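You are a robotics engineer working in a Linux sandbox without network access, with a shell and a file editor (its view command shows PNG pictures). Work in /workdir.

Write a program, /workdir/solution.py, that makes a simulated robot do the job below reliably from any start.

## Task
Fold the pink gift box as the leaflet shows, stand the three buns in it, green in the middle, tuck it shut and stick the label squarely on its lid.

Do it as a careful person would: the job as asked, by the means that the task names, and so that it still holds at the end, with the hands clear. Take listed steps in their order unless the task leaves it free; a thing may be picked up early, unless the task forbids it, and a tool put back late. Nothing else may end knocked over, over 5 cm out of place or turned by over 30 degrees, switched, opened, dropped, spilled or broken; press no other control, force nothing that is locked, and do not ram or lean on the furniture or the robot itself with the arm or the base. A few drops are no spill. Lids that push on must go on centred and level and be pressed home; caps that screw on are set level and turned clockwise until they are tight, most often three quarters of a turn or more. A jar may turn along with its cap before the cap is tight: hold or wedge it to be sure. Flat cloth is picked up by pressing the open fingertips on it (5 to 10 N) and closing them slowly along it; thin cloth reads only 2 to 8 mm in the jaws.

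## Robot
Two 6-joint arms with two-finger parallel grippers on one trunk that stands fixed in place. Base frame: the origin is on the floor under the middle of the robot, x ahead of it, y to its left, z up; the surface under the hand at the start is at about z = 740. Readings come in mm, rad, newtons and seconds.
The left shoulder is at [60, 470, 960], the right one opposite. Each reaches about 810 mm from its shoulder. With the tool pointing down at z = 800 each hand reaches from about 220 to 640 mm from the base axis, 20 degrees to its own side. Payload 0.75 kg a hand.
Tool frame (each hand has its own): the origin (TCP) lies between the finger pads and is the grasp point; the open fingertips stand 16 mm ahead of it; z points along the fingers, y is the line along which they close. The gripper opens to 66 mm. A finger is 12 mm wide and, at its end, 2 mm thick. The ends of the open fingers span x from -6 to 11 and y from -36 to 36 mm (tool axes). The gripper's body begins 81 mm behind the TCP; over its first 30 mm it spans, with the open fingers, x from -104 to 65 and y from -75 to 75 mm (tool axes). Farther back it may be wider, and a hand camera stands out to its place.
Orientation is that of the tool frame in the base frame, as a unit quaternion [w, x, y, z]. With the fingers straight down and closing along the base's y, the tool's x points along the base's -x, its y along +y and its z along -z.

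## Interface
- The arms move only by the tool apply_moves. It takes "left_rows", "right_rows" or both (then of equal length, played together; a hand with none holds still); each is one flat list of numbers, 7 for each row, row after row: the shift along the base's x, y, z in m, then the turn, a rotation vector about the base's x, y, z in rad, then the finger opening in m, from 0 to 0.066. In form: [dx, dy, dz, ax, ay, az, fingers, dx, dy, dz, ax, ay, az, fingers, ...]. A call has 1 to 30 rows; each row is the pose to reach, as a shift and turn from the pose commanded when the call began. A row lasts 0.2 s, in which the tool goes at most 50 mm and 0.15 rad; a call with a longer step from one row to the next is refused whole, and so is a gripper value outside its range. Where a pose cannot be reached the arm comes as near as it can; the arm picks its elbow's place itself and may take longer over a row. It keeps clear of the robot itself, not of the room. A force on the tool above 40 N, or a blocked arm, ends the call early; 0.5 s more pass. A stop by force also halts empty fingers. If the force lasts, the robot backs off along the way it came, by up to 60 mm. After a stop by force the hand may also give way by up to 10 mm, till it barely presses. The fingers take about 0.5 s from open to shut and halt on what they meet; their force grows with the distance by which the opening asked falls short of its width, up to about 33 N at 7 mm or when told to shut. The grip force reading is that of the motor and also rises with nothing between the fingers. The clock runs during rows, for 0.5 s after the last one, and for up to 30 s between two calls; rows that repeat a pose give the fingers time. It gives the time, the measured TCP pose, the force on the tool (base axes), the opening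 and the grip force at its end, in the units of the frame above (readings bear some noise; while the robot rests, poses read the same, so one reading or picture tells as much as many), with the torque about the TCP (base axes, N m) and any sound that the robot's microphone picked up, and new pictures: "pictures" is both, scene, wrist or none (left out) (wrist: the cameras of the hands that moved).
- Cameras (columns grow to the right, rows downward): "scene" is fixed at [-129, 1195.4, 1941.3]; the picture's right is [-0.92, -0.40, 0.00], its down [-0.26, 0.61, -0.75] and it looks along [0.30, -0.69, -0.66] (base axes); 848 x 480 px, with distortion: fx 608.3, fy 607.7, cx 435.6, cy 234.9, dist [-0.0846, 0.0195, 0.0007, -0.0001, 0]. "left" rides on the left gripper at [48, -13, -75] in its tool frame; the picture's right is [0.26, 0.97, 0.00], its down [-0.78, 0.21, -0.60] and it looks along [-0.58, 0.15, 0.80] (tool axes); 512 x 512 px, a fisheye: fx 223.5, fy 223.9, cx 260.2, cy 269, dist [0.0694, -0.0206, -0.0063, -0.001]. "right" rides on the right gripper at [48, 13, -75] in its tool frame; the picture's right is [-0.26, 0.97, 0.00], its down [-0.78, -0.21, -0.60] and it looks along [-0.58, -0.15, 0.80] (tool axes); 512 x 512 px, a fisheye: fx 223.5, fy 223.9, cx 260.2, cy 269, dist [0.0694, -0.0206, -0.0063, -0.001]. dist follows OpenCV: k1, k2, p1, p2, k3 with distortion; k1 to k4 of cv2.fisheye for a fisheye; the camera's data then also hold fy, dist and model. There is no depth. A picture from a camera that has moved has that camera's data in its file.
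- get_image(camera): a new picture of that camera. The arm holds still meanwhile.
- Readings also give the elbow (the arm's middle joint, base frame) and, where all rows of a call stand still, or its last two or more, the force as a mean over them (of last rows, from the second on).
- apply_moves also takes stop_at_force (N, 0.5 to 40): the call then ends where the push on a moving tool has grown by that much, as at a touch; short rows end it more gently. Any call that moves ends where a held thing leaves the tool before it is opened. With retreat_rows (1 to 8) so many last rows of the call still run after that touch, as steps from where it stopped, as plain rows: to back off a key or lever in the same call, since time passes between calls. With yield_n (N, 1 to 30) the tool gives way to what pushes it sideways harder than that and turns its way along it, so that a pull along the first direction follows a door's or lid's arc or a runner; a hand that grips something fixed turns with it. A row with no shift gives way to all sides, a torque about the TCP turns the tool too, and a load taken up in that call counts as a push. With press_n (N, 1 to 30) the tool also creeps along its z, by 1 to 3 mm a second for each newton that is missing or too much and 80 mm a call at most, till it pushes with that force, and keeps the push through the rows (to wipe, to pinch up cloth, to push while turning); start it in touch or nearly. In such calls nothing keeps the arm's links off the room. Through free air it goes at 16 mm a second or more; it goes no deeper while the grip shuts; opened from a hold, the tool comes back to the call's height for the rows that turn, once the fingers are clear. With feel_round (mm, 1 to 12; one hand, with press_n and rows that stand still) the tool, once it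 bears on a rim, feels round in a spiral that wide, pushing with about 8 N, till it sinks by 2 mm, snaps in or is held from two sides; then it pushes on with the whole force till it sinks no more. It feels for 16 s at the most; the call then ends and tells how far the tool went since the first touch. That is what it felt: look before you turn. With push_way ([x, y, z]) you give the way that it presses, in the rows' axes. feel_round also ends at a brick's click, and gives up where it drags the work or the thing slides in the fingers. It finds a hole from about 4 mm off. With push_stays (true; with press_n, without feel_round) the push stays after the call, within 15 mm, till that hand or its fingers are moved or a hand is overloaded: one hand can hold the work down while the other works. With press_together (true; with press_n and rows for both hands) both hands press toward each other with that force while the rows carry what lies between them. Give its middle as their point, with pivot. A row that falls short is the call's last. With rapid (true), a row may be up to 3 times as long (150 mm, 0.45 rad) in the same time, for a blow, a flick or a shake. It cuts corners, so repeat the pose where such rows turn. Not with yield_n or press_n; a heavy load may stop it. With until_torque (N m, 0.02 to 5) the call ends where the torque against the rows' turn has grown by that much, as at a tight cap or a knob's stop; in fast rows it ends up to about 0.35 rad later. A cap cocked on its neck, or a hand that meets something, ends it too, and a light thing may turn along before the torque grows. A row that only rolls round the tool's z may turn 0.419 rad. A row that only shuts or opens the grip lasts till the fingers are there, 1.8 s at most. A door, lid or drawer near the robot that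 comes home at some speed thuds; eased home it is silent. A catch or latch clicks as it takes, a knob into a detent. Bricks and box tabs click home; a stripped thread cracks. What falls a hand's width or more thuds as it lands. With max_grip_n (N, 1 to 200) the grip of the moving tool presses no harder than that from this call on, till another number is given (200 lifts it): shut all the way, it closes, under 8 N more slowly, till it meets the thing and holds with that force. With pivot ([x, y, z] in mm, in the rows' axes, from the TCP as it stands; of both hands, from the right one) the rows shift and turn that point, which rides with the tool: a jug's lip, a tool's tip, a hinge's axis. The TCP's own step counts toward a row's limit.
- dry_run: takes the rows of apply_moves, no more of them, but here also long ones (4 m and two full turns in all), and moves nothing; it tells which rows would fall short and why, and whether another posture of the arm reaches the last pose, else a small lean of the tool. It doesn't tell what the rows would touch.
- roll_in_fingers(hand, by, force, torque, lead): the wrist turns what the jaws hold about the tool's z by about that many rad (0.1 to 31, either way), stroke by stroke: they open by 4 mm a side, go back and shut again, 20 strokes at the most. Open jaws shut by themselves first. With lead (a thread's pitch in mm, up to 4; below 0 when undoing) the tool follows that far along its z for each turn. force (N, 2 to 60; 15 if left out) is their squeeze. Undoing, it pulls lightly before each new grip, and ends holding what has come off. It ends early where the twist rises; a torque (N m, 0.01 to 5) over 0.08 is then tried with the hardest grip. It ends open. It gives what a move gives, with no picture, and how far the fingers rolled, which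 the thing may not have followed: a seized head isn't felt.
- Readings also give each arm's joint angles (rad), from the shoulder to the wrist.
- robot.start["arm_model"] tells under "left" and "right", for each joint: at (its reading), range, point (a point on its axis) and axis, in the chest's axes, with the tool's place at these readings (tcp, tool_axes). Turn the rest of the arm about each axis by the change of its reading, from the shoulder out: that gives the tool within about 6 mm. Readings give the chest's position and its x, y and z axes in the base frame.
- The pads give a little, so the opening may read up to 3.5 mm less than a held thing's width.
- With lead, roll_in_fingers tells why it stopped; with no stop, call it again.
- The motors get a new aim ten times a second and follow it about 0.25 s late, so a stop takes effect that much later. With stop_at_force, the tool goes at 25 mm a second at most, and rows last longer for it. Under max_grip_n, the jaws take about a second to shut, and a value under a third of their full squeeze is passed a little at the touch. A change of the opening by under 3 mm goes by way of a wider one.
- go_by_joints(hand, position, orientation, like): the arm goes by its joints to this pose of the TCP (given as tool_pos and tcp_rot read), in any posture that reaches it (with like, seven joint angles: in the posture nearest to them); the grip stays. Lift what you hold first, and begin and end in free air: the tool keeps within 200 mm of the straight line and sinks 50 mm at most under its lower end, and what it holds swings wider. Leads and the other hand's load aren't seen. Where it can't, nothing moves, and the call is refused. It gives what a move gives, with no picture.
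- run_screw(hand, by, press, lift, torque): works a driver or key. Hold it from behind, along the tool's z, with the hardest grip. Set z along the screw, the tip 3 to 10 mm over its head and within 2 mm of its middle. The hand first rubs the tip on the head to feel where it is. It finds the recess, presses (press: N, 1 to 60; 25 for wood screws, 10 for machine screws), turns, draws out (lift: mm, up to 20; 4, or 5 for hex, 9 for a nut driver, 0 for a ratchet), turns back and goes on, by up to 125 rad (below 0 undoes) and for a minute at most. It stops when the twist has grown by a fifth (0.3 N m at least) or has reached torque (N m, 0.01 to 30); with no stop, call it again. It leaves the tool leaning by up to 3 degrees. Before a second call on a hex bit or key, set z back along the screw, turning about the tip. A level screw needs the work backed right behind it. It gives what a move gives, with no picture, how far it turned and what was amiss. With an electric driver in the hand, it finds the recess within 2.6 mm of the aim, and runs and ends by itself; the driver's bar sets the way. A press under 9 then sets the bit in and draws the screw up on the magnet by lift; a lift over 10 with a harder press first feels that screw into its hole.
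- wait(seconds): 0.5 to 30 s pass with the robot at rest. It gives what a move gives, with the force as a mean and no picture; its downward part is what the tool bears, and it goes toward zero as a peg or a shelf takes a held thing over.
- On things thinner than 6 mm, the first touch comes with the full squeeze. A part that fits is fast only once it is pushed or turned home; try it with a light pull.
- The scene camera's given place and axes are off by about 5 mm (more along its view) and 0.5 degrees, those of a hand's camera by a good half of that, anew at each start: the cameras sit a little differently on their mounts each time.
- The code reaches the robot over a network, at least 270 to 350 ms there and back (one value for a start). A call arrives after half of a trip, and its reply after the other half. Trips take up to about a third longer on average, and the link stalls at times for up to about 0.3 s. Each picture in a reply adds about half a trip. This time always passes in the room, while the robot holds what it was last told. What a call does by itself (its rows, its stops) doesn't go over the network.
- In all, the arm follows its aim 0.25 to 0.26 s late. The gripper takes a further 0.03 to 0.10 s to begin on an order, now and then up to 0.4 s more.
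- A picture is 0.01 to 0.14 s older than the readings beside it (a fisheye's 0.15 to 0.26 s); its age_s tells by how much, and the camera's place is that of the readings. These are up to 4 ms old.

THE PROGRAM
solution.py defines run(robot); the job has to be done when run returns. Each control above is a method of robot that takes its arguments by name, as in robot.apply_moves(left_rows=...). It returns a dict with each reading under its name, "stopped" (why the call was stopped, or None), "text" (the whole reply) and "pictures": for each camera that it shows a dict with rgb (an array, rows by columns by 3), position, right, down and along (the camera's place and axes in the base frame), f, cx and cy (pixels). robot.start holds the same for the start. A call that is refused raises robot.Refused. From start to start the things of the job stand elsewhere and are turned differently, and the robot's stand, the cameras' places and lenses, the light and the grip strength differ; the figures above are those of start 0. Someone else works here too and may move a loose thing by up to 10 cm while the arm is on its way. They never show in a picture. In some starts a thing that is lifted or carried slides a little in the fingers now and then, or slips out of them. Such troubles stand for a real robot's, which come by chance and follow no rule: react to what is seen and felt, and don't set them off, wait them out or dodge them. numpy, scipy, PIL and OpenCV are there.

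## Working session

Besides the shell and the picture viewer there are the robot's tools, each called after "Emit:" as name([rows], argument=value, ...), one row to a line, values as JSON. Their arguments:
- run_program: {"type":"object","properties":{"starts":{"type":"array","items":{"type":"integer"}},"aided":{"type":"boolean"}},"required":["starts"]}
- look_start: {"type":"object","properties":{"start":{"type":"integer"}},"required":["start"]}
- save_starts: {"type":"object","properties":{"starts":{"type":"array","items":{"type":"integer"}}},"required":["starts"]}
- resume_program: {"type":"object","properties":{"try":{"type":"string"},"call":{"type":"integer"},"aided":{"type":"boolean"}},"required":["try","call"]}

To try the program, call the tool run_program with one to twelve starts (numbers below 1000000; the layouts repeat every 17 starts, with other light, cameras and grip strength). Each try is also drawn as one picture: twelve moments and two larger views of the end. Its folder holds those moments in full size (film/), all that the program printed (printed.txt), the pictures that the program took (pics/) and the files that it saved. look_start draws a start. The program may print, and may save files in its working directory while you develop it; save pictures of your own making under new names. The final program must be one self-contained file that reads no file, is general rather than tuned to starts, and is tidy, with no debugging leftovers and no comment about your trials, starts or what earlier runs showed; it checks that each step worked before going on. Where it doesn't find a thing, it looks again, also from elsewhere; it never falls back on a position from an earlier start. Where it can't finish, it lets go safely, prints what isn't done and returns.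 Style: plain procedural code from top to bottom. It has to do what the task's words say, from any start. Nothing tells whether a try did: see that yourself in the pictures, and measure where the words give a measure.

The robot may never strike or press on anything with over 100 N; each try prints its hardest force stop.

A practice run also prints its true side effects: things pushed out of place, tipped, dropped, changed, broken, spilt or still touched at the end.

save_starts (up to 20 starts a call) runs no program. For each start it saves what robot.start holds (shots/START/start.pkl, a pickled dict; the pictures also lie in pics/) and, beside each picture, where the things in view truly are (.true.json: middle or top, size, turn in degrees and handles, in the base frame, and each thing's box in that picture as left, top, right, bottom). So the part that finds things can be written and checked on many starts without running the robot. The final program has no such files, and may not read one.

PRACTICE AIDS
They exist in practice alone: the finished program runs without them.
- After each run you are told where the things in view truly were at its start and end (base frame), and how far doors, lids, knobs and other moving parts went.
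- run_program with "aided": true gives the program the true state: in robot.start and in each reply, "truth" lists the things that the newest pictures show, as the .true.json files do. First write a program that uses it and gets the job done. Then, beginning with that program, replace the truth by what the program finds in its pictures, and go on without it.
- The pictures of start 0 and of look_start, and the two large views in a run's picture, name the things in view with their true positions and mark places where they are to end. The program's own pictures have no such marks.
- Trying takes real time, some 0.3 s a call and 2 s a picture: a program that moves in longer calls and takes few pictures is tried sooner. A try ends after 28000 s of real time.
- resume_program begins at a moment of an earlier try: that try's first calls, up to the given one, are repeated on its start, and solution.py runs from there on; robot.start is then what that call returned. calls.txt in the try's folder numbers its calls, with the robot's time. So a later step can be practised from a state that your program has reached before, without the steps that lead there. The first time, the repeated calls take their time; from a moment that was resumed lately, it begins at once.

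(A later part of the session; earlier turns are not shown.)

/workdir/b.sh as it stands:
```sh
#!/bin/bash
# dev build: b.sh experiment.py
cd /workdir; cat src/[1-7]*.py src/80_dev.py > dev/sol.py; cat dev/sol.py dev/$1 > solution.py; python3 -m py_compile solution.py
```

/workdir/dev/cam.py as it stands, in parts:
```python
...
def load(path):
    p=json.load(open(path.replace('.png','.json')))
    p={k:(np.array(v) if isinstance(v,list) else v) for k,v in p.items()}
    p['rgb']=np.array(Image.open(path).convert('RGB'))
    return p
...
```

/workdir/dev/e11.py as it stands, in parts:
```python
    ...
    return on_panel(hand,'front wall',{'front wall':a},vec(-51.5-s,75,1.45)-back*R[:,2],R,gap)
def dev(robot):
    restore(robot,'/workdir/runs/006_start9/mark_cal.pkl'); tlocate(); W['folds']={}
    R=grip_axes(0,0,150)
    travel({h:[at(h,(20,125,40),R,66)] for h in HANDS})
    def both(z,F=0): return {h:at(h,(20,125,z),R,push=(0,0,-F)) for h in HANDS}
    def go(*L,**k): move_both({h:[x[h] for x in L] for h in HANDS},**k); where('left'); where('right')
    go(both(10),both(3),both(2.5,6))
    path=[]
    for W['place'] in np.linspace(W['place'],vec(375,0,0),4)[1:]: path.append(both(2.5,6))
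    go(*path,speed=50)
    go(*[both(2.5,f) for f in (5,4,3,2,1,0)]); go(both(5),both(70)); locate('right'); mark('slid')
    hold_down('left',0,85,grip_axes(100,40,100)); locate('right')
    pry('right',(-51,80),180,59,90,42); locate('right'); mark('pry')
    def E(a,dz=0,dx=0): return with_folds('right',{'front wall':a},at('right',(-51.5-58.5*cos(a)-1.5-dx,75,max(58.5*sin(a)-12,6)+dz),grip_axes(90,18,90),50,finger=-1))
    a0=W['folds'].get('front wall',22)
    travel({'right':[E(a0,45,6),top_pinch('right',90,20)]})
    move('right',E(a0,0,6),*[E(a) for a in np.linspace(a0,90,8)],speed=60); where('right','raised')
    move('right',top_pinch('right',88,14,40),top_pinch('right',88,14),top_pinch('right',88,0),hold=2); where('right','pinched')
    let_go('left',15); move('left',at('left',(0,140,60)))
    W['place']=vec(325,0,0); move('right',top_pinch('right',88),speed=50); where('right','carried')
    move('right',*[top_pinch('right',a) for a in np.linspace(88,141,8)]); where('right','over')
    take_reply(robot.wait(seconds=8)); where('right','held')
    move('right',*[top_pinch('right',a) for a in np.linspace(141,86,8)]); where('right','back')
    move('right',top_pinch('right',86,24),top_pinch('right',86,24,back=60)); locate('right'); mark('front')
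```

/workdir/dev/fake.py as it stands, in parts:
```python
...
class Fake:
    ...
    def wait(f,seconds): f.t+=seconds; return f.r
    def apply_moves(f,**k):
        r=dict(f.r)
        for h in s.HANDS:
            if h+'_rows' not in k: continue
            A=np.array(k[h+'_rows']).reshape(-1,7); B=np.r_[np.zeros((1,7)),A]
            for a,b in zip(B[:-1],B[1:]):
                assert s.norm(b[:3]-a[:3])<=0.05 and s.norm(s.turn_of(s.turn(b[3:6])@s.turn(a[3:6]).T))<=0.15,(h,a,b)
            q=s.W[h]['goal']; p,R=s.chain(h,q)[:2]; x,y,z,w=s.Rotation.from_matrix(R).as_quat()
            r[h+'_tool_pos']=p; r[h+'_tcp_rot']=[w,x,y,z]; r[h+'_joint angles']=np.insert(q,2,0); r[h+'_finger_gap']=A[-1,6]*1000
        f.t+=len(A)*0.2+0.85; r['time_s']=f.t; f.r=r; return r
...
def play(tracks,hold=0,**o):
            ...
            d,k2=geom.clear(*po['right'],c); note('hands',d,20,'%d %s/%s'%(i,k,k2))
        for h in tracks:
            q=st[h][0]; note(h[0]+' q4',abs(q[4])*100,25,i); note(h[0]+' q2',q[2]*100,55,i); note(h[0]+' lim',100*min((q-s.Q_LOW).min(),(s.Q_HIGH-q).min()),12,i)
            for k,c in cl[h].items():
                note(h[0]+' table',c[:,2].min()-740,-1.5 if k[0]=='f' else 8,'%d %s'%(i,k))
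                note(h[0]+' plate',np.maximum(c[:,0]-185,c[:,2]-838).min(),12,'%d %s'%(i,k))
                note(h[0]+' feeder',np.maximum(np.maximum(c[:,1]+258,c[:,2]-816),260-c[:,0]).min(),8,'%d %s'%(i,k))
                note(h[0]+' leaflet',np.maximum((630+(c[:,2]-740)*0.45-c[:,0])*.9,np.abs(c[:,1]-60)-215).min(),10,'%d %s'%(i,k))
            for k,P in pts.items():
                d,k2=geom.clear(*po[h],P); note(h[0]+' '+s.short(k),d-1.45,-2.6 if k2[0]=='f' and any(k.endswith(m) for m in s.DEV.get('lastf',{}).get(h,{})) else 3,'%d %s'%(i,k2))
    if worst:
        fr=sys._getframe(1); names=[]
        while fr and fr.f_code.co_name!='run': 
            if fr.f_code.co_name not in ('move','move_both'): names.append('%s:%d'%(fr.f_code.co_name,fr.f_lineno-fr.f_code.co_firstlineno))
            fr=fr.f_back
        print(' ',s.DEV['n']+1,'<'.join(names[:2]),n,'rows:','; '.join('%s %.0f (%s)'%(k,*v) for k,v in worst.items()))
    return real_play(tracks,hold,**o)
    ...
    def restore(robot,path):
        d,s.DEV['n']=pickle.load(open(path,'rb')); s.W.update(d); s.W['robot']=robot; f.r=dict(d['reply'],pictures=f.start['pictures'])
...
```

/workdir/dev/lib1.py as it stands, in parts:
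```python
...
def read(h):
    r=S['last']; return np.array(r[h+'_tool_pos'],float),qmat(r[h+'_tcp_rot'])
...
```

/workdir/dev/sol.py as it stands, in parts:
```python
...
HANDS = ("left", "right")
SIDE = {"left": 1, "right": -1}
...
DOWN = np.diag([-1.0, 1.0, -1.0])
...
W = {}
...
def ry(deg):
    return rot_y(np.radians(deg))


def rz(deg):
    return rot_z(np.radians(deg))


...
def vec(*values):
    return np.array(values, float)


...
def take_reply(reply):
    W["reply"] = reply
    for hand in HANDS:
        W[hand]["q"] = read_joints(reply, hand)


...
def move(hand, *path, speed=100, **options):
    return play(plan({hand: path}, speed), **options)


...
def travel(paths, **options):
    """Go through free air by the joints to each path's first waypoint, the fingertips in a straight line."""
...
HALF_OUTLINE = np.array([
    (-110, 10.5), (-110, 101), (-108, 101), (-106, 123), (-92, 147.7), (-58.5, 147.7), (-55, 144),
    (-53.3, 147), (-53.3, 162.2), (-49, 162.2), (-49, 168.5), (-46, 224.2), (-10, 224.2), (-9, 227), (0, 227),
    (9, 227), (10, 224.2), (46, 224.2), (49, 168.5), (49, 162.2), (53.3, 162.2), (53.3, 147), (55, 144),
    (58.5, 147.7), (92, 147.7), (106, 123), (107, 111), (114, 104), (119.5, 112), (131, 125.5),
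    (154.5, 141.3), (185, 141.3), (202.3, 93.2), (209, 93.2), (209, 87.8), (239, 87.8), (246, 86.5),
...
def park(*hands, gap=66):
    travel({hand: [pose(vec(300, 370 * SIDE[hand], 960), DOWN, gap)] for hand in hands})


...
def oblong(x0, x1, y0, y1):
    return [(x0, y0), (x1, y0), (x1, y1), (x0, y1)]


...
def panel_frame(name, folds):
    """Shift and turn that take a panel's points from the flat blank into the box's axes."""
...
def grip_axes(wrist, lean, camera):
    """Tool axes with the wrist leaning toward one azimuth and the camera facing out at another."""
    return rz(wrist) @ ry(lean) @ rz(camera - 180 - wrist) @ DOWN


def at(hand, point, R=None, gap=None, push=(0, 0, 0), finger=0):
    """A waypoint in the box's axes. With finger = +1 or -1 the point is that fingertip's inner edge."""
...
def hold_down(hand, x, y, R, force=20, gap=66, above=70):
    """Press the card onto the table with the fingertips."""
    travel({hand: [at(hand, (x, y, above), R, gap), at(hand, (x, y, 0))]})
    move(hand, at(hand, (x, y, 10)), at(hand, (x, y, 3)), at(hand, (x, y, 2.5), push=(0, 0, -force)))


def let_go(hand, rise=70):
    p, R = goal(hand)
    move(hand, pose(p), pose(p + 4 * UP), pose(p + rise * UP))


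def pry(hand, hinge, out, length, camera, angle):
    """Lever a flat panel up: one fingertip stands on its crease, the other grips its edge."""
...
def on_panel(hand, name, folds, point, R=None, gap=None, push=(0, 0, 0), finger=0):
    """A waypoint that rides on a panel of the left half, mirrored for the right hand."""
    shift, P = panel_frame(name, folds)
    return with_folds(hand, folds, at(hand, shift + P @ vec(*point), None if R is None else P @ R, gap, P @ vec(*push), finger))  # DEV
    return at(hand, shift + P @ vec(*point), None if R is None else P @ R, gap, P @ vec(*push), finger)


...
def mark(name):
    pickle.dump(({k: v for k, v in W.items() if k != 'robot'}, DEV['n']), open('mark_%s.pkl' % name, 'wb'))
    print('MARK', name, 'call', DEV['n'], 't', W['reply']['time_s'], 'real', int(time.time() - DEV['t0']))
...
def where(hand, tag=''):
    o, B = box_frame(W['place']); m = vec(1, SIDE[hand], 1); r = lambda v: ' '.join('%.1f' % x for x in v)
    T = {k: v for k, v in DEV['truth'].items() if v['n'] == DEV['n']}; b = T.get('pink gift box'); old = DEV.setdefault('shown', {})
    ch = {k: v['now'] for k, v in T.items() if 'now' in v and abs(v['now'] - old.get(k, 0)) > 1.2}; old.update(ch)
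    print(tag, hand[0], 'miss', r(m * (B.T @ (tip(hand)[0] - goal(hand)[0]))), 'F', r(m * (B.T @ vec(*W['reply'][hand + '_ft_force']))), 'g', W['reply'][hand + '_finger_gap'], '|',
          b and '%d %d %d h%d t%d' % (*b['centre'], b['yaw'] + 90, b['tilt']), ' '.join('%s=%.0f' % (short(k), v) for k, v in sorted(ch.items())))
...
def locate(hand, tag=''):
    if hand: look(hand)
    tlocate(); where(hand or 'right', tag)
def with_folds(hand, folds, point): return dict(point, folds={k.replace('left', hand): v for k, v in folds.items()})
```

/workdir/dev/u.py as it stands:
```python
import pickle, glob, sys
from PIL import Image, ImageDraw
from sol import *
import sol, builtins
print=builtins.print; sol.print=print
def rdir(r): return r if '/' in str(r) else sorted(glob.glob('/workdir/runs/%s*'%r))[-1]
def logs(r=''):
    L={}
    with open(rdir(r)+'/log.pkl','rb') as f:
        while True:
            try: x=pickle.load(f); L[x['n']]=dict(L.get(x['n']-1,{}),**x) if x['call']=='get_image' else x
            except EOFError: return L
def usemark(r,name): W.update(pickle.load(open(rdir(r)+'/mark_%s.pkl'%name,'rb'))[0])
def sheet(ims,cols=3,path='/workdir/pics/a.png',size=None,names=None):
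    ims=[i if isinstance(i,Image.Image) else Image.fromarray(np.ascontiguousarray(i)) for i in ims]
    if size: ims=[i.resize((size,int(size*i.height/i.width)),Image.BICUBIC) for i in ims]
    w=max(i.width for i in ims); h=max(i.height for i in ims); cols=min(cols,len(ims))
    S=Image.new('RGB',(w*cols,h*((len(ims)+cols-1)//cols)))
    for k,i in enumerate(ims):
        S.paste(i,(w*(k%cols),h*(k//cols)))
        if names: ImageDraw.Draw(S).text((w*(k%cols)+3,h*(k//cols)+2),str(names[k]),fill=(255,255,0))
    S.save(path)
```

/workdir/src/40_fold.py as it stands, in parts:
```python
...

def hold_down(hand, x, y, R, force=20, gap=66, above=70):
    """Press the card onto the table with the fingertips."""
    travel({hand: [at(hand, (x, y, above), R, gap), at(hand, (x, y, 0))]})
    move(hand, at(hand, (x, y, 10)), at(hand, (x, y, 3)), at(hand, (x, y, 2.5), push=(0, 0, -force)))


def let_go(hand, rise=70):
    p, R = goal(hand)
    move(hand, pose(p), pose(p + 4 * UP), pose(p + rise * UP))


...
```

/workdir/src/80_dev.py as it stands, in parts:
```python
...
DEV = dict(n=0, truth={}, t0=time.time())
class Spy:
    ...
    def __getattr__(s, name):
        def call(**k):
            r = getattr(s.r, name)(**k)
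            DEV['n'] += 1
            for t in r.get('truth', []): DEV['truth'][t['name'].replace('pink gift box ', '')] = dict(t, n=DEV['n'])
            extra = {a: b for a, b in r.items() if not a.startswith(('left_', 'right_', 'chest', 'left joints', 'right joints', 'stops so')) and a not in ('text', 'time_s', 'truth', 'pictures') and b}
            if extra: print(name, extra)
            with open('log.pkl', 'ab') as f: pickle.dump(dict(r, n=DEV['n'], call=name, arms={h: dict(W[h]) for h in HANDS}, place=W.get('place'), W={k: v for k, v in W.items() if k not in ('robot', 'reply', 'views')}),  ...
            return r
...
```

```bash
cd /workdir && sed -i 's/vec(325,0,0)/vec(335,0,0)/' dev/e11.py && cat >> dev/e11.py <<'EOF'
    back_wall(robot)
def ear_pose(a,e,gap=0,back=0,psi=38,finger=0):
    R=rz(-psi)@grip_axes(90,90,180)
    return on_panel('left','left back ear',{'back wall':a,'left back ear':e},vec(74,124,1.45-(2 if finger else 0))-back*R[:,2],R,gap,finger=finger)
def fork(a,back=0,off=0):
    lag=np.interp(a,(45,60,100,145),(45,55,92,105)); gap=np.interp(a,(60,110),(66,42))
    R=ry(-lag)@rz(-np.interp(a,(100,145),(27,32)))@grip_axes(90,90,180); t,P=panel_frame('back wall',{'back wall':a})
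    return with_folds('left',{'back wall':a},at('left',t+P@vec(99,90,-off)-back*R[:,2],R,gap,finger=-np.sign(R[:,1]@P[:,2])))
def back_wall(robot):
    travel({'left':[at('left',(30,180,100),DOWN,66)]})
    hold_down('right',0,85,grip_axes(95,45,95),above=90); locate('left')
    pry('left',(70,99),90,48.7,180,33); locate('left'); mark('pry2')
    U=lambda x,y,z:at('left',(x,y,z),grip_axes(60,33,170),30,finger=1)
    E=lambda a:np.interp(a,(0,45,90),(62,38,-4))
    up=[ear_pose(b,E(b)) for b in np.linspace(0,92,14)]
    travel({'left':[U(78,158,40)]+up})
    move('left',U(78,155,10),U(78,153,4.5),U(78,142,4.5),U(78,139,13),U(77,132,22),ear_pose(0,62,30,finger=1),speed=45); where('left','raised')
    move('left',ear_pose(0,62,6,finger=1),ear_pose(0,62,0),hold=2); where('left','pinched')
    move('left',*up); where('left','up')
    move('left',ear_pose(75,-5),ear_pose(68,0,25),ear_pose(68,0,25,50)); W['folds']['back wall']=44; locate('left'); mark('up')
    a0=W['folds']['back wall']
    path=[fork(a) for a in np.linspace(a0,145,12)]
    travel({'left':[fork(a0,70,7)]+path}); move('left',fork(a0,0,7),speed=60); where('left','in')
    for k in (3,6,8): move('left',*path[:k]); path=path[k-1:] if 0 else path; where('left',k); break
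    move('left',*path[3:6]); where('left',6)
    move('left',*path[6:9]); where('left',9); mark('118')
    let_go('right',12); move('right',at('right',(0,150,30))); where('left','free')
    move('left',*path[9:]); where('left',12)
    take_reply(robot.wait(seconds=8)); where('left','held')
    move('left',*[fork(a) for a in np.linspace(145,76,8)]); move('left',fork(76,80)); locate('left'); mark('back')
EOF
./b.sh e11.py && python3 dev/fake.py
```

```text
  26 dev:17 4 rows: r RFE -1 (3 f+)
  29 dev:19 4 rows: r RFE -2 (2 f+); r FW -7 (2 f+)
  30 dev:20 15 rows: r RFE -1 (9 f+)
  32 dev:22 15 rows: r RFE -1 (3 f+)
  42 pry:18<back_wall:3 16 rows: l lim 4 (15)
  43 pry:23<back_wall:3 5 rows: l lim 5 (0)
  46 back_wall:8<dev:24 16 rows: l lim 10 (15)
  47 back_wall:9<dev:24 2 rows: l lim 11 (0)
  48 back_wall:10<dev:24 27 rows: l lim 11 (0)
  51 travel:29<back_wall:14 31 rows: l q4 3 (13)
  53 back_wall:14<dev:24 6 rows: l table 7 (5 rail)
  54 back_wall:15<dev:24 4 rows: l L -0 (0 f+); l LBE -0 (3 f+); l LLW -1 (0 f+)
  55 back_wall:16<dev:24 6 rows: l L 1 (1 f+); l LBE -0 (5 f+); l LLW 1 (1 f+)
  56 back_wall:17<dev:24 4 rows: l L 2 (1 f+); l LBE -1 (2 f+); l LLW 2 (1 f+)
  58 back_wall:18<dev:24 4 rows: r feeder -13 (3 eye)
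  59 back_wall:19<dev:24 3 rows: l LBE -1 (2 f+); l LLW -10 (2 f-)
  61 back_wall:21<dev:24 10 rows: l LBE -1 (0 f+); l LLW -10 (0 f-); l L 1 (9 f+)
  62 back_wall:21<dev:24 4 rows: l LBE 0 (0 f+); l LLW 2 (0 f+)
fake ok 63 calls 128 s [335.   0.   0.]
```

```bash
cd /workdir && sed -i "s/let_go('right',12); move('right',at('right',(0,150,30)))/let_go('right',6); move('right',at('right',(-5,175,100)))/" dev/e11.py && ./b.sh e11.py && python3 dev/fake.py | grep -E "^ +5[789]|fake"
```

```text
  59 back_wall:19<dev:24 3 rows: l LBE -1 (2 f+); l LLW -10 (2 f-)
fake ok 63 calls 128 s [335.   0.   0.]
```

Emit:
resume_program(try="006_start9", call=8, aided=true)

```text
start 9: the program ran to its end; ended at 111 s after 29 calls; force stops 1, the hardest at 42 N; side effects: gift box is still touched; gift box right front ear is still touched; picture: runs/016_start9/film.png
truly, at the start (base frame, mm): pink gift box middle [351.0, 5.0, 741.0], turned -90.0 degrees; purple cased bun middle [291.0, 362.0, 759.0], turned -103.0 degrees; green cased bun middle [383.0, 335.0, 759.0], turned -61.0 degrees; purple cased bun middle [547.0, 235.0, 759.0], turned 18.0 degrees; order label middle [438.0, -392.0, 815.0], turned -74.0 degrees; pink gift box right outer wall middle [351.0, -127.0, 741.0], turned to -0.0 degrees (shut 90.0, open 0.0); pink gift box right front ear middle [272.0, -117.0, 741.0], turned to -0.0 degrees (shut 90.0, open 0.0); pink gift box right wall top middle [351.0, -160.0, 741.0], turned to -0.0 degrees (shut 90.0, open 0.0); pink gift box right back ear middle [430.0, -117.0, 741.0], turned to 0.0 degrees (shut 90.0, open 0.0); pink gift box front wall middle [271.0, 5.0, 741.0], turned to 0.0 degrees (shut 90.0, open 0.0); pink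 gift box right inner wall middle [351.0, -191.0, 741.0], turned to -0.0 degrees (shut 90.0, open 0.0); pink gift box back wall middle [432.0, 5.0, 741.0], turned to -0.0 degrees (shut 90.0, open 0.0); pink gift box right lid wing middle [511.0, -108.0, 741.0], turned to 0.0 degrees (shut 90.0, open 0.0); pink gift box lid middle [510.0, 5.0, 741.0], turned to -0.0 degrees (shut 90.0, open 0.0); pink gift box left inner wall middle [351.0, 202.0, 741.0], turned to -0.0 degrees (shut 90.0, open 0.0); pink gift box left outer wall middle [351.0, 138.0, 741.0], turned to -0.0 degrees (shut 90.0, open 0.0)
truly, at the end (base frame, mm): pink gift box middle [340.0, -2.0, 741.0], turned -91.0 degrees; purple cased bun middle [291.0, 362.0, 759.0], turned -103.0 degrees; green cased bun middle [383.0, 335.0, 759.0], turned -61.0 degrees; purple cased bun middle [547.0, 235.0, 759.0], turned 18.0 degrees; order label middle [438.0, -392.0, 815.0], turned -74.0 degrees; pink gift box right outer wall middle [337.0, -134.0, 742.0], turned to 0.3 degrees (shut 90.0, open 0.0); pink gift box right front ear middle [278.0, -123.0, 768.0], turned to -2.5 degrees (shut 90.0, open 0.0); pink gift box right wall top middle [336.0, -166.0, 742.0], turned to 0.3 degrees (shut 90.0, open 0.0); pink gift box right back ear middle [416.0, -126.0, 742.0], turned to 0.4 degrees (shut 90.0, open 0.0); pink gift box right inner wall middle [335.0, -198.0, 742.0], turned to -0.0 degrees (shut 90.0, open 0.0); pink gift box front wall middle [282.0, 0.0, 769.0], turned to 76.4 degrees (shut 90.0, open 0.0); pink gift box left wall top middle [344.0, 163.0, 742.0], turned to 0.0 degrees (shut 90.0, open 0.0); pink gift box left inner wall middle [344.0, 195.0, 742.0], turned to -0.0 degrees (shut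 90.0, open 0.0); pink gift box back wall middle [420.0, -3.0, 742.0], turned to -0.0 degrees (shut 90.0, open 0.0); pink gift box left outer wall middle [343.0, 131.0, 742.0], turned to 0.1 degrees (shut 90.0, open 0.0); pink gift box left back ear middle [422.0, 119.0, 742.0], turned to 0.1 degrees (shut 90.0, open 0.0)
truly, parts that move: pink gift box right outer wall turns from 90 (shut) to 0 (open) degrees: -0 at the start, -0 to 0.3 on the way, 0.3 at the end; pink gift box right front ear turns from 90 (shut) to 0 (open) degrees: -0 at the start, -4.8 to -0 on the way, -2.5 at the end; pink gift box right wall top turns from 90 (shut) to 0 (open) degrees: -0 at the start, -0 to 0.3 on the way, 0.3 at the end; pink gift box right back ear turns from 90 (shut) to 0 (open) degrees: 0 at the start, 0 to 0.4 on the way, 0.4 at the end; pink gift box front wall turns from 90 (shut) to 0 (open) degrees: 0 at the start, 0 to 138.1 on the way, 76.4 at the end; pink gift box right inner wall turns from 90 (shut) to 0 (open) degrees: -0 at the start, -0 to -0 on the way, -0 at the end; pink gift box back wall turns from 90 (shut) to 0 (open) degrees: -0 at the start, -0 to 0.2 on the way, -0 at the end; pink gift box right lid wing turns from 90 (shut) to 0 (open) degrees: 0 at the start, 0 to 0 on the way, 0 at the end
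", line 824, in dev
    back_wall(robot)
    ~~~~~~~~~^^^^^^^
  File "solution.py", line 834, in back_wall
    hold_down('right',0,85,grip_axes(95,45,95),above=90); locate('left')
    ~~~~~~~~~^^^^^^^^^^^^^^^^^^^^^^^^^^^^^^^^^^^^^^^^^^^
  File "solution.py", line 674, in hold_down
    move(hand, at(hand, (x, y, 10)), at(hand, (x, y, 3)), at(hand, (x, y, 2.5), push=(0, 0, -force)))
    ~~~~^^^^^^^^^^^^^^^^^^^^^^^^^^^^^^^^^^^^^^^^^^^^^^^^^^^^^^^^^^^^^^^^^^^^^^^^^^^^^^^^^^^^^^^^^^^^^
  File "solution.py", line 277, in move
    return play(plan({hand: path}, speed), **options)
  File "solution.py", line 239, in play
    raise Trouble("the arm stopped: %s" % (reply["stopped"] or reply[short[0]]))
<run_path>.Trouble: the arm stopped: stopped in row 10 (right hand): the force on the tool passed its limit at 42 N (the readings are from after the stop); the commanded pose is now the measured one
```

```bash
cd /workdir && cat $(ls -d runs/* | tail -1)/log.txt
```

```text
[10]  l miss -0.9 0.3 -0.1 F 0.1 1.2 11.3 g 65.9 | 351 5 741 h0 t0 
[10]  r miss -2.1 -1.5 -0.6 F 0.4 -1.0 8.1 g 65.9 | 351 5 741 h0 t0 
[11]  l miss -6.8 0.1 -0.2 F -8.5 6.3 11.9 g 65.9 | 371 -2 741 h0 t0 
[11]  r miss -8.0 -3.5 -0.6 F -6.3 2.9 11.5 g 65.8 | 371 -2 741 h0 t0 
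[12]  l miss -1.2 -0.6 0.1 F -3.7 3.1 1.4 g 66.0 | 376 -3 741 h0 t0 
[12]  r miss 0.3 1.3 -0.3 F -4.0 4.4 1.4 g 66.0 | 376 -3 741 h0 t0 
[13]  l miss 0.4 1.6 -1.5 F 0.3 0.2 -2.7 g 66.0 | 376 -3 742 h0 t0 
[13]  r miss 0.0 2.5 -1.1 F -0.7 -0.3 -2.1 g 66.0 | 376 -3 742 h0 t0 
[14]  r miss 0.0 2.5 -1.1 F -0.7 -0.3 -2.1 g 66.0 | 376 -3 742 h0 t0 
[14] MARK slid call 14 t 47.5 real 19
[17]  r miss 0.1 2.6 0.2 F 0.6 1.4 -0.9 g 66.0 | 379 -6 741 h1 t0 
[21] pried r miss 3.1 2.7 -0.4 F -6.7 10.8 21.9 g 56.6 | 380 -6 741 h1 t0 FW=45
[23]  r miss -1.1 0.8 0.3 F 4.8 -4.2 -1.8 g 65.6 | 380 -6 741 h1 t0 FW=19
[23] MARK pry call 23 t 67.5 real 51
[25] raised r miss -14.0 -5.1 -1.0 F -7.9 3.3 1.4 g 50.4 | 382 -5 741 h2 t0 FW=72 LFE=-9
[26] pinched r miss 0.6 -2.0 0.2 F -0.6 -0.9 2.6 g 3.2 | 383 -5 741 h3 t0 FW=80 LFE=-18
[29] carried r miss 3.0 -0.2 2.4 F 3.7 -3.6 -2.1 g 1.9 | 342 -5 742 h0 t1 FW=85 LFE=-6
[30] over r miss 0.6 -0.9 2.7 F -4.4 4.4 4.4 g 1.9 | 339 -4 742 h0 t1 FW=138 RFE=-2
[31] held r miss 1.3 -0.5 2.7 F -3.6 3.3 3.0 g 1.9 | 339 -4 742 h0 t1 RFE=-5
[32] back r miss 0.4 -1.6 1.1 F 2.2 -3.2 0.7 g 1.8 | 339 -4 742 h0 t0 FW=86 RFE=-1
[34]  r miss 0.2 -1.5 1.6 F 2.4 -3.8 -1.9 g 23.8 | 339 -4 742 h0 t0 FW=82
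[34] MARK front call 34 t 100.5 real 105
[37] apply_moves {'stopped': 'stopped in row 10 (right hand): the force on the tool passed its limit at 42 N (the readings are from after the stop); the commanded pose is now the measured one', 'stopped in row 10 (right hand)': 'the force on the tool passed its limit at 42 N (the readings are from after the stop); the commanded pose is now the measured one'}
[37] ", line 824, in dev
    back_wall(robot)
    ~~~~~~~~~^^^^^^^
  File "solution.py", line 834, in back_wall
    hold_down('right',0,85,grip_axes(95,45,95),above=90); locate('left')
    ~~~~~~~~~^^^^^^^^^^^^^^^^^^^^^^^^^^^^^^^^^^^^^^^^^^^
  File "solution.py", line 674, in hold_down
    move(hand, at(hand, (x, y, 10)), at(hand, (x, y, 3)), at(hand, (x, y, 2.5), push=(0, 0, -force)))
    ~~~~^^^^^^^^^^^^^^^^^^^^^^^^^^^^^^^^^^^^^^^^^^^^^^^^^^^^^^^^^^^^^^^^^^^^^^^^^^^^^^^^^^^^^^^^^^^^^
  File "solution.py", line 277, in move
    return play(plan({hand: path}, speed), **options)
  File "solution.py", line 239, in play
    raise Trouble("the arm stopped: %s" % (reply["stopped"] or reply[short[0]]))
<run_path>.Trouble: the arm stopped: stopped in row 10 (right hand): the force on the tool passed its limit at 42 N (the readings are from after the stop); the commanded pose is now the measured one

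[37] real 115
```

```bash
cd /workdir && tail -8 runs/016_start9/calls.txt | cut -c1-110; python3 - <<'EOF'
s=open('/workdir/src/40_fold.py').read()
a=s.index('def hold_down'); b=s.index('def let_go')
s=s[:a]+'''def on_card(hand, x, y, R, gap, above=0, force=0):
    """A waypoint at which the lowest corner of the fingertips stands on the flat card, or above it."""
    corner = 5 * abs(R[2, 0]) + (gap / 2 + 2) * abs(R[2, 1])
    return at(hand, (x, y, 2.4 + corner + above), R, gap, (0, 0, -force))


def hold_down(hand, x, y, R, force=17, gap=66, above=80):
    """Press the card onto the table with the fingertips."""
    path = [on_card(hand, x, y, R, gap, *step) for step in ((above, 0), (8, 0), (0.5, 0), (0, force))]
    travel({hand: path})
    move(hand, *path[1:])


'''+s[b:]
open('/workdir/src/40_fold.py','w').write(s)
s=open('/workdir/dev/fake.py').read()
s=s.replace("""            for k,P in pts.items():
                d,k2""","""        for h in s.HANDS:
            for k,P in pts.items():
                d,k2""")
open('/workdir/dev/fake.py','w').write(s)
s=open('/workdir/dev/e11.py').read()
s=s[s.index('def ear_pose'):]
s=s.replace("hold_down('right',0,85,grip_axes(95,45,95),above=90)","hold_down('right',-4,85,grip_axes(90,45,90),gap=42)")
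s+='''def dev(robot):
    restore(robot,'/workdir/runs/016_start9/mark_front.pkl'); back_wall(robot)
'''
open('/workdir/dev/e12.py','w').write(s)
EOF
./b.sh e12.py && python3 dev/fake.py
```

```text
30 85.9 s apply_moves
31 94.8 s wait
32 98.7 s apply_moves
33 100.5 s apply_moves
34 100.9 s get_image
35 105.4 s apply_moves
36 107.8 s apply_moves
37 111.1 s apply_moves
  37 hold_down:4<back_wall:2 10 rows: r RFE 3 (9 f+)
  39 travel:29<pry:13 3 rows: r RFE 3 (0 f+)
  40 pry:14<back_wall:3 2 rows: r RFE 3 (0 f+)
  41 pry:15<back_wall:3 7 rows: r RFE 3 (0 f+)
  42 pry:18<back_wall:3 16 rows: r RFE 3 (0 f+); l lim 4 (15)
  43 pry:23<back_wall:3 5 rows: l lim 5 (0); r RFE 3 (0 f+)
  45 travel:29<back_wall:7 13 rows: r RFE 3 (0 f+)
  46 back_wall:8<dev:1 16 rows: r RFE 3 (0 f+); l lim 10 (15)
  47 back_wall:9<dev:1 2 rows: l lim 11 (0); r RFE 3 (0 f+)
  48 back_wall:10<dev:1 27 rows: l lim 11 (0); r RFE 3 (0 f+); r RLW -7 (23 rail)
  49 back_wall:11<dev:1 8 rows: r RFE 3 (0 f+); r RLW -7 (1 rail)
  51 travel:29<back_wall:14 30 rows: r RFE 3 (0 f+); r RLW -0 (4 rail); l q4 1 (12)
  52 back_wall:14<dev:1 6 rows: r RFE 3 (0 f+); l table 7 (5 rail)
  53 back_wall:15<dev:1 4 rows: l L -0 (0 f+); l LBE -0 (3 f+); l LLW -1 (0 f+); r RFE 3 (0 f+)
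  54 back_wall:16<dev:1 6 rows: l L 1 (1 f+); l LBE -0 (5 f+); l LLW 1 (1 f+); r RFE 3 (0 f+); r RLW -7 (3 rail)
  55 back_wall:17<dev:1 4 rows: l L 2 (1 f+); l LBE -1 (2 f+); l LLW 2 (1 f+); r RFE 3 (0 f+); r RBE -14 (3 f-); r RLW -17 (2 cam); r BW -6 (3 f-); r L -1 (1 cam); r TF -5 (2 cam)
  56 let_go:2<back_wall:18 7 rows: r RFE 3 (0 f+)
  58 back_wall:19<dev:1 3 rows: l LBE -1 (2 f+); l LLW -10 (2 f-); l LFE -1 (2 f-)
  60 back_wall:21<dev:1 10 rows: l LFE -1 (0 f-); l LBE -1 (0 f+); l LLW -10 (0 f-); l L 1 (9 f+)
  61 back_wall:21<dev:1 4 rows: l LBE 0 (0 f+); l LLW 2 (0 f+)
fake ok 62 calls 70 s [335.6  -0.2   0.4]
```

```bash
cd /workdir && cat > dev/e12.py <<'EOF'
H='right'
def ear_pose(a,e,gap=0,back=0,psi=38,finger=0):
    R=rz(-psi)@grip_axes(90,90,180)
    return on_panel(H,'left back ear',{'back wall':a,'left back ear':e},vec(74,124,1.45-(2 if finger else 0))-back*R[:,2],R,gap,finger=finger)
def fork(a,back=0,off=0):
    lag=np.interp(a,(45,105,150),(45,105,112)); gap=np.interp(a,(48,62,105,115,150),(66,0,0,12,40))
    R=ry(-lag)@rz(-np.interp(a,(100,145),(29,34)))@grip_axes(90,90,180); t,P=panel_frame('back wall',{'back wall':a})
    return with_folds(H,{'back wall':a},at(H,t+P@vec(99,90,-off+(1.4 if gap<1 else 0))-back*R[:,2],R,gap,finger=-np.sign(R[:,1]@P[:,2])))
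def back_wall(robot):
    travel({H:[at(H,(30,180,100),DOWN,66)]})
    hold_down('left',0,156,grip_axes(90,32,90)); locate(H)
    pry(H,(70,99),90,48.7,180,33); locate(H); mark('pry2')
    U=lambda x,y,z:at(H,(x,y,z),grip_axes(60,33,170),30,finger=1)
    E=lambda a:np.interp(a,(0,45,90),(62,38,-4))
    up=[ear_pose(b,E(b)) for b in np.linspace(0,92,14)]
    travel({H:[U(78,158,40)]+up})
    move(H,U(78,155,10),U(78,153,4.5),U(78,142,4.5),U(78,139,13),U(77,132,22),ear_pose(0,62,30,finger=1),speed=45); where(H,'raised')
    move(H,ear_pose(0,62,6,finger=1),ear_pose(0,62,0),hold=2); where(H,'pinched')
    move(H,*up[:6]); where(H,'up'); move(H,*up[6:]); where(H,'up')
    move(H,ear_pose(75,-5),ear_pose(68,0,25),ear_pose(68,0,25,50)); W['folds']['back wall']=44; locate(H); mark('up')
    a0=W['folds']['back wall']
    F=lambda a,b,n=6:[fork(x) for x in np.linspace(a,b,n)]
    travel({H:[fork(a0,70,7)]+F(a0,150,12)}); where(H,'near'); move(H,fork(a0,0,7),speed=60); where(H,'in')
    for a,b in ((a0,62),(62,105),(105,125),(125,150)): move(H,*F(a,b)); where(H,b)
    take_reply(robot.wait(seconds=8)); where(H,'held')
    move(H,*F(150,115),*[dict(p,gap=16) for p in F(115,80)]); move(H,dict(fork(80,80),gap=24)); locate(H); mark('back')
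def dev(robot):
    restore(robot,'/workdir/runs/016_start9/mark_front.pkl'); back_wall(robot)
EOF
./b.sh e12.py && python3 dev/fake.py
```

```text
  42 pry:18<back_wall:3 16 rows: r lim 4 (15)
  43 pry:23<back_wall:3 5 rows: r lim 6 (0)
  45 travel:29<back_wall:7 13 rows: r feeder 7 (12 rail)
  46 back_wall:8<dev:1 16 rows: r feeder -7 (4 rail); r lim 10 (15)
  47 back_wall:9<dev:1 2 rows: r lim 11 (0)
  48 back_wall:10<dev:1 11 rows: r lim 11 (0); r feeder 7 (10 rail)
  49 back_wall:10<dev:1 16 rows: r feeder 3 (11 body)
  50 back_wall:11<dev:1 8 rows: r feeder -22 (7 eye)
  52 travel:29<back_wall:14 31 rows: r feeder -25 (26 rail); r q4 3 (13)
  54 back_wall:14<dev:1 6 rows: r feeder -10 (0 eye)
  55 back_wall:15<dev:1 6 rows: r feeder -1 (0 body); r L -1 (5 f+); r RBE -2 (5 f+); r RLW -2 (5 f+)
  56 back_wall:15<dev:1 11 rows: r feeder 3 (0 body); r L -1 (10 f+); r RBE -2 (10 f+); r RLW -2 (10 f+)
  57 back_wall:15<dev:1 6 rows: r L -1 (0 f+); r RBE -2 (0 f+); r RLW -3 (5 f+)
  58 back_wall:15<dev:1 6 rows: r RBE -1 (5 f-); r RLW -10 (5 f+); r feeder 0 (5 body); r RFE -12 (5 f+); r table 7 (5 eye)
  60 back_wall:17<dev:1 15 rows: r table 7 (0 eye); r feeder 0 (0 body); r RFE -12 (0 f+); r RBE -1 (0 f-); r RLW -10 (0 f+); r L 2 (5 f-)
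  61 back_wall:17<dev:1 4 rows: r feeder -5 (2 eye)
fake ok 62 calls 70 s [335.6  -0.2   0.4]
```

```bash
cd /workdir && python3 - <<'EOF'
import json,glob,sys; sys.path.insert(0,'dev')
from u import *
ims=[]
for s in range(17):
    T={}
    for f in glob.glob(f'shots/{s}/pics/*.true.json'):
        J=json.load(open(f))
        for t in (J if isinstance(J,list) else J['things']): T[(t['name'],tuple(t['centre']))]=t
    im=Image.new('RGB',(330,180),(40,70,50)); d=ImageDraw.Draw(im); px=lambda p:(165-p[1]*.3,180-(p[0]-150)*.3)
    for t in T.values():
        c=vec(*t['centre'])
        if 'bun' in t['name']: x,y=px(c); d.ellipse((x-8,y-8,x+8,y+8),fill=(150,200,0) if 'green' in t['name'] else (130,80,200))
        if t['name']=='pink gift box':
            o=np.r_[HALF_OUTLINE,HALF_OUTLINE[::-1]*(1,-1)]; d.polygon([px(p) for p in o@rz(t['yaw']+90)[:2,:2].T+c[:2]],fill=(200,130,140)); 
        if 'label' in t['name']:
            R=rz(t['yaw'])[:2,:2]; d.polygon([px(p) for p in (np.array(oblong(-60,60,-59,59))+(0,47.5))@R.T+c[:2]],fill=(10,10,10)); d.polygon([px(p) for p in np.array(oblong(-25,25,-35,35))@R.T+c[:2]],fill='white')
    d.polygon([px(p) for p in o+(335,0)],outline='yellow'); d.text((2,2),str(s)); ims.append(im)
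sheet(ims,4)
EOF
```

```text
(no output)
```

View /workdir/pics/a.png

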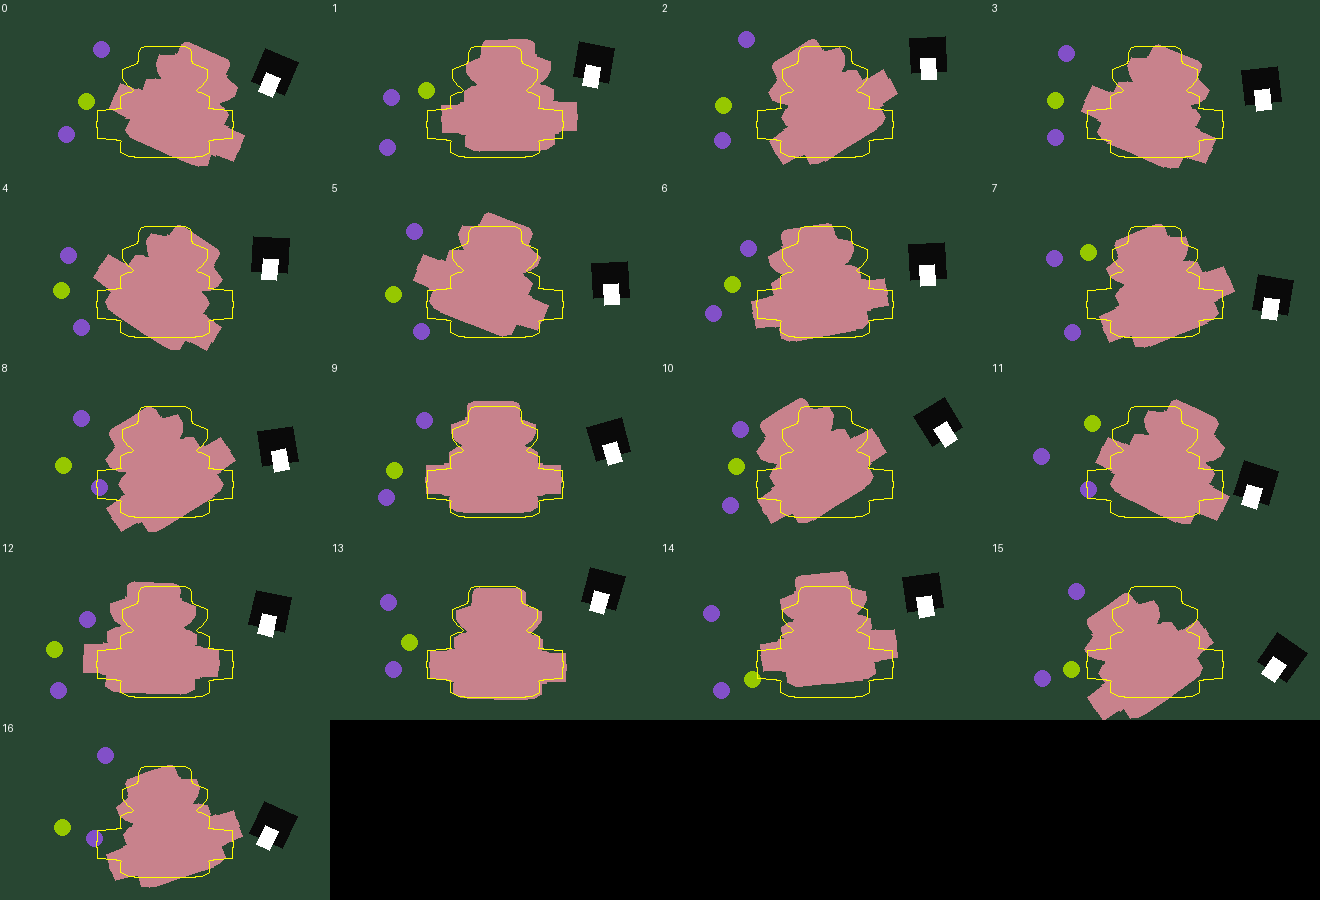

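```bash
cd /workdir && python3 - <<'EOF'
s=open('dev/e12.py').read()
s=s.replace("0))-back*R[:,2],R,gap,finger=finger)","0))+back*vec(.9,.6,0),R,gap,finger=finger)")
s=s.replace("t+P@vec(99,90,-off+(1.4 if gap<1 else 0))-back*R[:,2]","t+P@vec(99+back,90+back*.75,-off+(1.4 if gap<1 else 0))")
s=s.replace("(66,0,0,12,40)","(66,0,0,12,34)").replace("fork(a0,70,7)","fork(a0,80,7)")
open('dev/e12.py','w').write(s)
EOF
./b.sh e12.py && python3 dev/fake.py | grep -o "^ *[0-9]* \|feeder[^;]*" | tr '\n' ' '
```

```text
  42    43    45  feeder 7 (12 rail)   46  feeder -7 (4 rail)   47    48  feeder 7 (10 rail)   49  feeder 3 (11 body)   50  feeder -11 (6 eye)   52  feeder -11 (28 rail)   54  feeder -6 (8 body)   55  feeder -1 (0 body)   56  feeder 3 (0 body)   57    58  feeder 1 (5 body)   60  feeder 1 (0 body) 
```

Emit:
resume_program(try="016_start9", call=34, aided=true)

```text
start 9: the program ran to its end; ended at 178 s after 28 calls; force stops 0; side effects: gift box left roll is still touched; gift box left inner is still touched; picture: runs/017_start9/film.png
truly, at the start (base frame, mm): pink gift box middle [351.0, 5.0, 741.0], turned -90.0 degrees; purple cased bun middle [291.0, 362.0, 759.0], turned -103.0 degrees; green cased bun middle [383.0, 335.0, 759.0], turned -61.0 degrees; purple cased bun middle [547.0, 235.0, 759.0], turned 18.0 degrees; order label middle [438.0, -392.0, 815.0], turned -74.0 degrees; pink gift box right outer wall middle [351.0, -127.0, 741.0], turned to -0.0 degrees (shut 90.0, open 0.0); pink gift box right front ear middle [272.0, -117.0, 741.0], turned to -0.0 degrees (shut 90.0, open 0.0); pink gift box right wall top middle [351.0, -160.0, 741.0], turned to -0.0 degrees (shut 90.0, open 0.0); pink gift box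 right back ear middle [430.0, -117.0, 741.0], turned to 0.0 degrees (shut 90.0, open 0.0); pink gift box front wall middle [271.0, 5.0, 741.0], turned to 0.0 degrees (shut 90.0, open 0.0); pink gift box right inner wall middle [351.0, -191.0, 741.0], turned to -0.0 degrees (shut 90.0, open 0.0); pink gift box back wall middle [432.0, 5.0, 741.0], turned to -0.0 degrees (shut 90.0, open 0.0); pink gift box right lid wing middle [511.0, -108.0, 741.0], turned to 0.0 degrees (shut 90.0, open 0.0); pink gift box lid middle [510.0, 5.0, 741.0], turned to -0.0 degrees (shut 90.0, open 0.0); pink gift box left inner wall middle [351.0, 202.0, 741.0], turned to -0.0 degrees (shut 90.0, open 0.0); pink gift box left outer wall middle [351.0, 138.0, 741.0], turned to -0.0 degrees (shut 90.0, open 0.0)
truly, at the end (base frame, mm): pink gift box middle [326.0, -8.0, 742.0], turned -95.0 degrees; purple cased bun middle [291.0, 362.0, 759.0], turned -103.0 degrees; green cased bun middle [383.0, 335.0, 759.0], turned -61.0 degrees; purple cased bun middle [547.0, 235.0, 759.0], turned 18.0 degrees; order label middle [438.0, -392.0, 815.0], turned -74.0 degrees; pink gift box left wall top middle [340.0, 156.0, 741.0], turned to 0.5 degrees (shut 90.0, open 0.0); pink gift box left inner wall middle [343.0, 188.0, 742.0], turned to -0.2 degrees (shut 90.0, open 0.0); pink gift box left outer wall middle [337.0, 124.0, 741.0], turned to -0.1 degrees (shut 90.0, open 0.0); pink gift box right lid wing middle [415.0, -129.0, 839.0], turned to 0.9 degrees (shut 90.0, open 0.0); pink gift box left front ear middle [279.0, 119.0, 768.0], turned to -6.5 degrees (shut 90.0, open 0.0); pink gift box left back ear middle [400.0, 108.0, 766.0], turned to 0.6 degrees (shut 90.0, open 0.0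); pink gift box right back ear middle [375.0, -135.0, 768.0], turned to 10.6 degrees (shut 90.0, open 0.0); pink gift box left lid wing middle [434.0, 96.0, 839.0], turned to 0.6 degrees (shut 90.0, open 0.0); pink gift box tuck flap middle [457.0, -19.0, 906.0], turned to -0.0 degrees (shut 90.0, open 0.0); pink gift box lid middle [425.0, -17.0, 838.0], turned to 0.6 degrees (shut 90.0, open 0.0); pink gift box right wall top middle [312.0, -172.0, 742.0], turned to 1.1 degrees (shut 90.0, open 0.0)
truly, parts that move: pink gift box right outer wall turns from 90 (shut) to 0 (open) degrees: -0 at the start, -2.5 to 0.2 on the way, 0 at the end; pink gift box right front ear turns from 90 (shut) to 0 (open) degrees: -0 at the start, -4.8 to -0 on the way, -1.1 at the end; pink gift box right wall top turns from 90 (shut) to 0 (open) degrees: -0 at the start, -0 to 2 on the way, 1.1 at the end; pink gift box right back ear turns from 90 (shut) to 0 (open) degrees: 0 at the start, -3.7 to 61.3 on the way, 10.6 at the end; pink gift box front wall turns from 90 (shut) to 0 (open) degrees: 0 at the start, 0 to 138.1 on the way, 81.6 at the end; pink gift box right inner wall turns from 90 (shut) to 0 (open) degrees: -0 at the start, -0 to -0 on the way, -0 at the end; pink gift box back wall turns from 90 (shut) to 0 (open) degrees: -0 at the start, -0.1 to 98.7 on the way, 60.7 at the end; pink gift box right lid wing turns from 90 (shut) to 0 (open) degrees: 0 at the start, 0 to 1.2 on the way, 0.9 at the end
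```

```bash
cd /workdir && cat $(ls -d runs/* | tail -1)/log.txt
```

```text
[38]  r miss -0.3 1.9 0.0 F -1.0 1.4 -0.7 g 65.8 | 340 -5 742 h0 t0 LFE=-7
[42] pried r miss -1.9 -1.3 -0.5 F -10.0 10.1 21.2 g 47.1 | 340 -5 742 h0 t0 RBE=38
[44]  r miss -0.5 -0.1 -0.9 F 4.7 -6.5 -1.8 g 60.7 | 341 -5 742 h0 t0 RBE=14
[44] MARK pry2 call 44 t 121.4 real 130
[46] raised r miss 2.0 4.6 -0.3 F -5.8 5.3 1.8 g 29.9 | 341 -5 743 h0 t1 RBE=53
[47] pinched r miss 2.1 0.5 0.3 F 9.1 -5.0 -0.2 g 1.8 | 341 -5 742 h0 t0 RBE=61
[48] up r miss 1.0 1.1 0.3 F 5.2 -2.8 -2.5 g 1.8 | 341 -5 742 h0 t0 RBE=43
[49] up r miss 1.5 0.7 1.9 F 3.9 0.3 -2.8 g 1.9 | 341 -5 742 h0 t0 RBE=-4
[51]  r miss 1.1 -0.5 0.7 F 0.6 0.6 -3.1 g 24.8 | 341 -5 742 h0 t0 RBE=20
[51] MARK up call 51 t 141.1 real 166
[53] near r miss 0.2 -0.0 1.8 F -5.1 1.3 1.0 g 66.0 | 341 -5 742 h0 t0 FW=82
[54] in r miss -4.2 -3.5 0.5 F 1.4 0.3 1.3 g 66.0 | 340 -5 742 h0 t0 BW=41
[55] 62 r miss -1.6 -0.0 -0.1 F 2.4 -0.3 0.1 g 2.2 | 341 -5 745 h0 t2 BW=61 LOW=2 RBE=-2
[56] 105 r miss 2.3 -0.1 1.6 F 3.2 -1.7 -2.9 g 2.2 | 341 -5 746 h0 t2 RBE=1
[57] 125 r miss 11.7 4.0 3.4 F 5.9 0.3 -2.4 g 18.5 | 334 -7 742 h-2 t0 BW=99 LOW=-0 RBE=11
[58] 150 r miss 14.7 1.2 7.5 F 5.6 -1.3 4.8 g 34.8 | 332 -7 742 h-3 t1 ROW=-2 RWT=2
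[59] held r miss 12.6 1.6 6.4 F 3.7 -0.1 5.3 g 34.8 | 331 -7 742 h-3 t0 RBE=5 ROW=-1
[62]  r miss 0.9 1.3 -0.2 F 2.8 -1.8 -1.7 g 24.9 | 326 -8 742 h-5 t0 RBE=11
[62] MARK back call 62 t 177.6 real 217
[62] real 217
```

```bash
cd /workdir && python3 - <<'EOF'
s=open('src/80_dev.py').read()
s=s.replace("""            extra = {a: b""","""            derive()
            extra = {a: b""")
s+='''def derive():
    T = DEV['truth']; n = DEV['n']; b = T.get('pink gift box')
    if not b or b['n'] != n: return
    B = rz(b['yaw'] + 90)
    for wall, sg in (('front', -1), ('back', 1)):
        if T.get(wall + ' wall', {}).get('n') == n: continue
        for h in HANDS:
            e = T.get('%s %s ear' % (h, wall), {})
            if e.get('n') == n:
                a = vec(*e['axis']) @ B * sg * SIDE[h]
                T[wall + ' wall'] = dict(now=np.degrees(np.arctan2(a[2], sg * a[0])), n=n, axis=B[:, 1])
'''
open('src/80_dev.py','w').write(s)
s=open('dev/e12.py').read()
s=s[:s.index('def fork')]+'''def deep(a,gap=0,back=0,psi=37):
    R=rz(-psi)@grip_axes(90,90,180)
    return on_panel(H,'back wall',{'back wall':a},vec(100+back*.7,91+back*.75,1.45),R,gap)
def press(a,off=0,F=0,y=70):
    t,P=panel_frame('back wall',{'back wall':a}); R=grip_axes(50,np.interp(a,(85,130),(52,30)),180)
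    return with_folds('left',{'back wall':a},at('left',t+P@vec(98,y,-off-3),R,0,P[:,2]*F))
def back_wall(robot):
    U=lambda x,y,z:at(H,(x,y,z),grip_axes(60,33,170),30,finger=1)
    E=lambda a:np.interp(a,(0,45,90),(62,38,-4))
    up=[ear_pose(b,E(b)) for b in np.linspace(0,98,14)]
    D=lambda a,b,n=8:[deep(x) for x in np.linspace(a,b,n)]
    travel({H:[U(78,158,40)]+up+D(52,132)})
    move(H,U(78,155,10),U(78,153,4.5),U(78,142,4.5),U(78,139,13),U(77,132,22),ear_pose(0,62,30,finger=1),speed=45)
    move(H,ear_pose(0,62,6,finger=1),ear_pose(0,62,0),hold=2)
    move(H,*up); where(H,'up')
    move(H,ear_pose(80,-4),ear_pose(62,0),ear_pose(62,0,50),deep(52,50,35),deep(52,50)); where(H,'in')
    move(H,deep(52,0),hold=2); where(H,'deep')
    let_go('left'); park('left'); mark('deep')
    move(H,*D(52,100)); where(H,100)
    move(H,*D(100,132)); where(H,132); W['folds']['back wall']=130
    path=[press(a,0,4.5) for a in np.linspace(128,152,4)]; out=[press(a,0,(a-85)/15) for a in np.linspace(152,80,9)]
    travel({'left':[press(128,50)]+path+out}); locate('left'); mark('132')
    move('left',press(128,3),press(130,0,3),speed=60); where('left','touch')
    move(H,deep(130,16),deep(126,24,75)); where('left','alone')
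    move('left',*path[1:],speed=50); where('left','over'); take_reply(robot.wait(seconds=8)); where('left','held')
    move('left',*out,press(80,20)); locate('left'); mark('back')
def dev(robot):
    restore(robot,'/workdir/runs/017_start9/mark_pry2.pkl'); back_wall(robot)
'''
open('dev/e13.py','w').write(s)
EOF
./b.sh e13.py && python3 dev/fake.py
```

```text
Traceback (most recent call last):
  File "/workdir/solution.py", line 769, in run
    try: dev(Spy(robot))
         ~~~^^^^^^^^^^^^
  File "/workdir/solution.py", line 847, in dev
    restore(robot,'/workdir/runs/017_start9/mark_pry2.pkl'); back_wall(robot)
                                                             ~~~~~~~~~^^^^^^^
  File "/workdir/solution.py", line 831, in back_wall
    travel({H:[U(78,158,40)]+up+D(52,132)})
    ~~~~~~^^^^^^^^^^^^^^^^^^^^^^^^^^^^^^^^^
  File "/workdir/solution.py", line 304, in travel
    ends = {hand: posture_for(hand, path) for hand, path in paths.items()}
                  ~~~~~~~~~~~^^^^^^^^^^^^
  File "/workdir/solution.py", line 297, in posture_for
    raise Trouble("the %s hand cannot work at %s" % (hand, np.round(path[0]["p"])))
s.Trouble: the right hand cannot work at [ 415. -146.  788.]

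fake ok 44 calls 0 s [337.6  -1.2   0.4]
```

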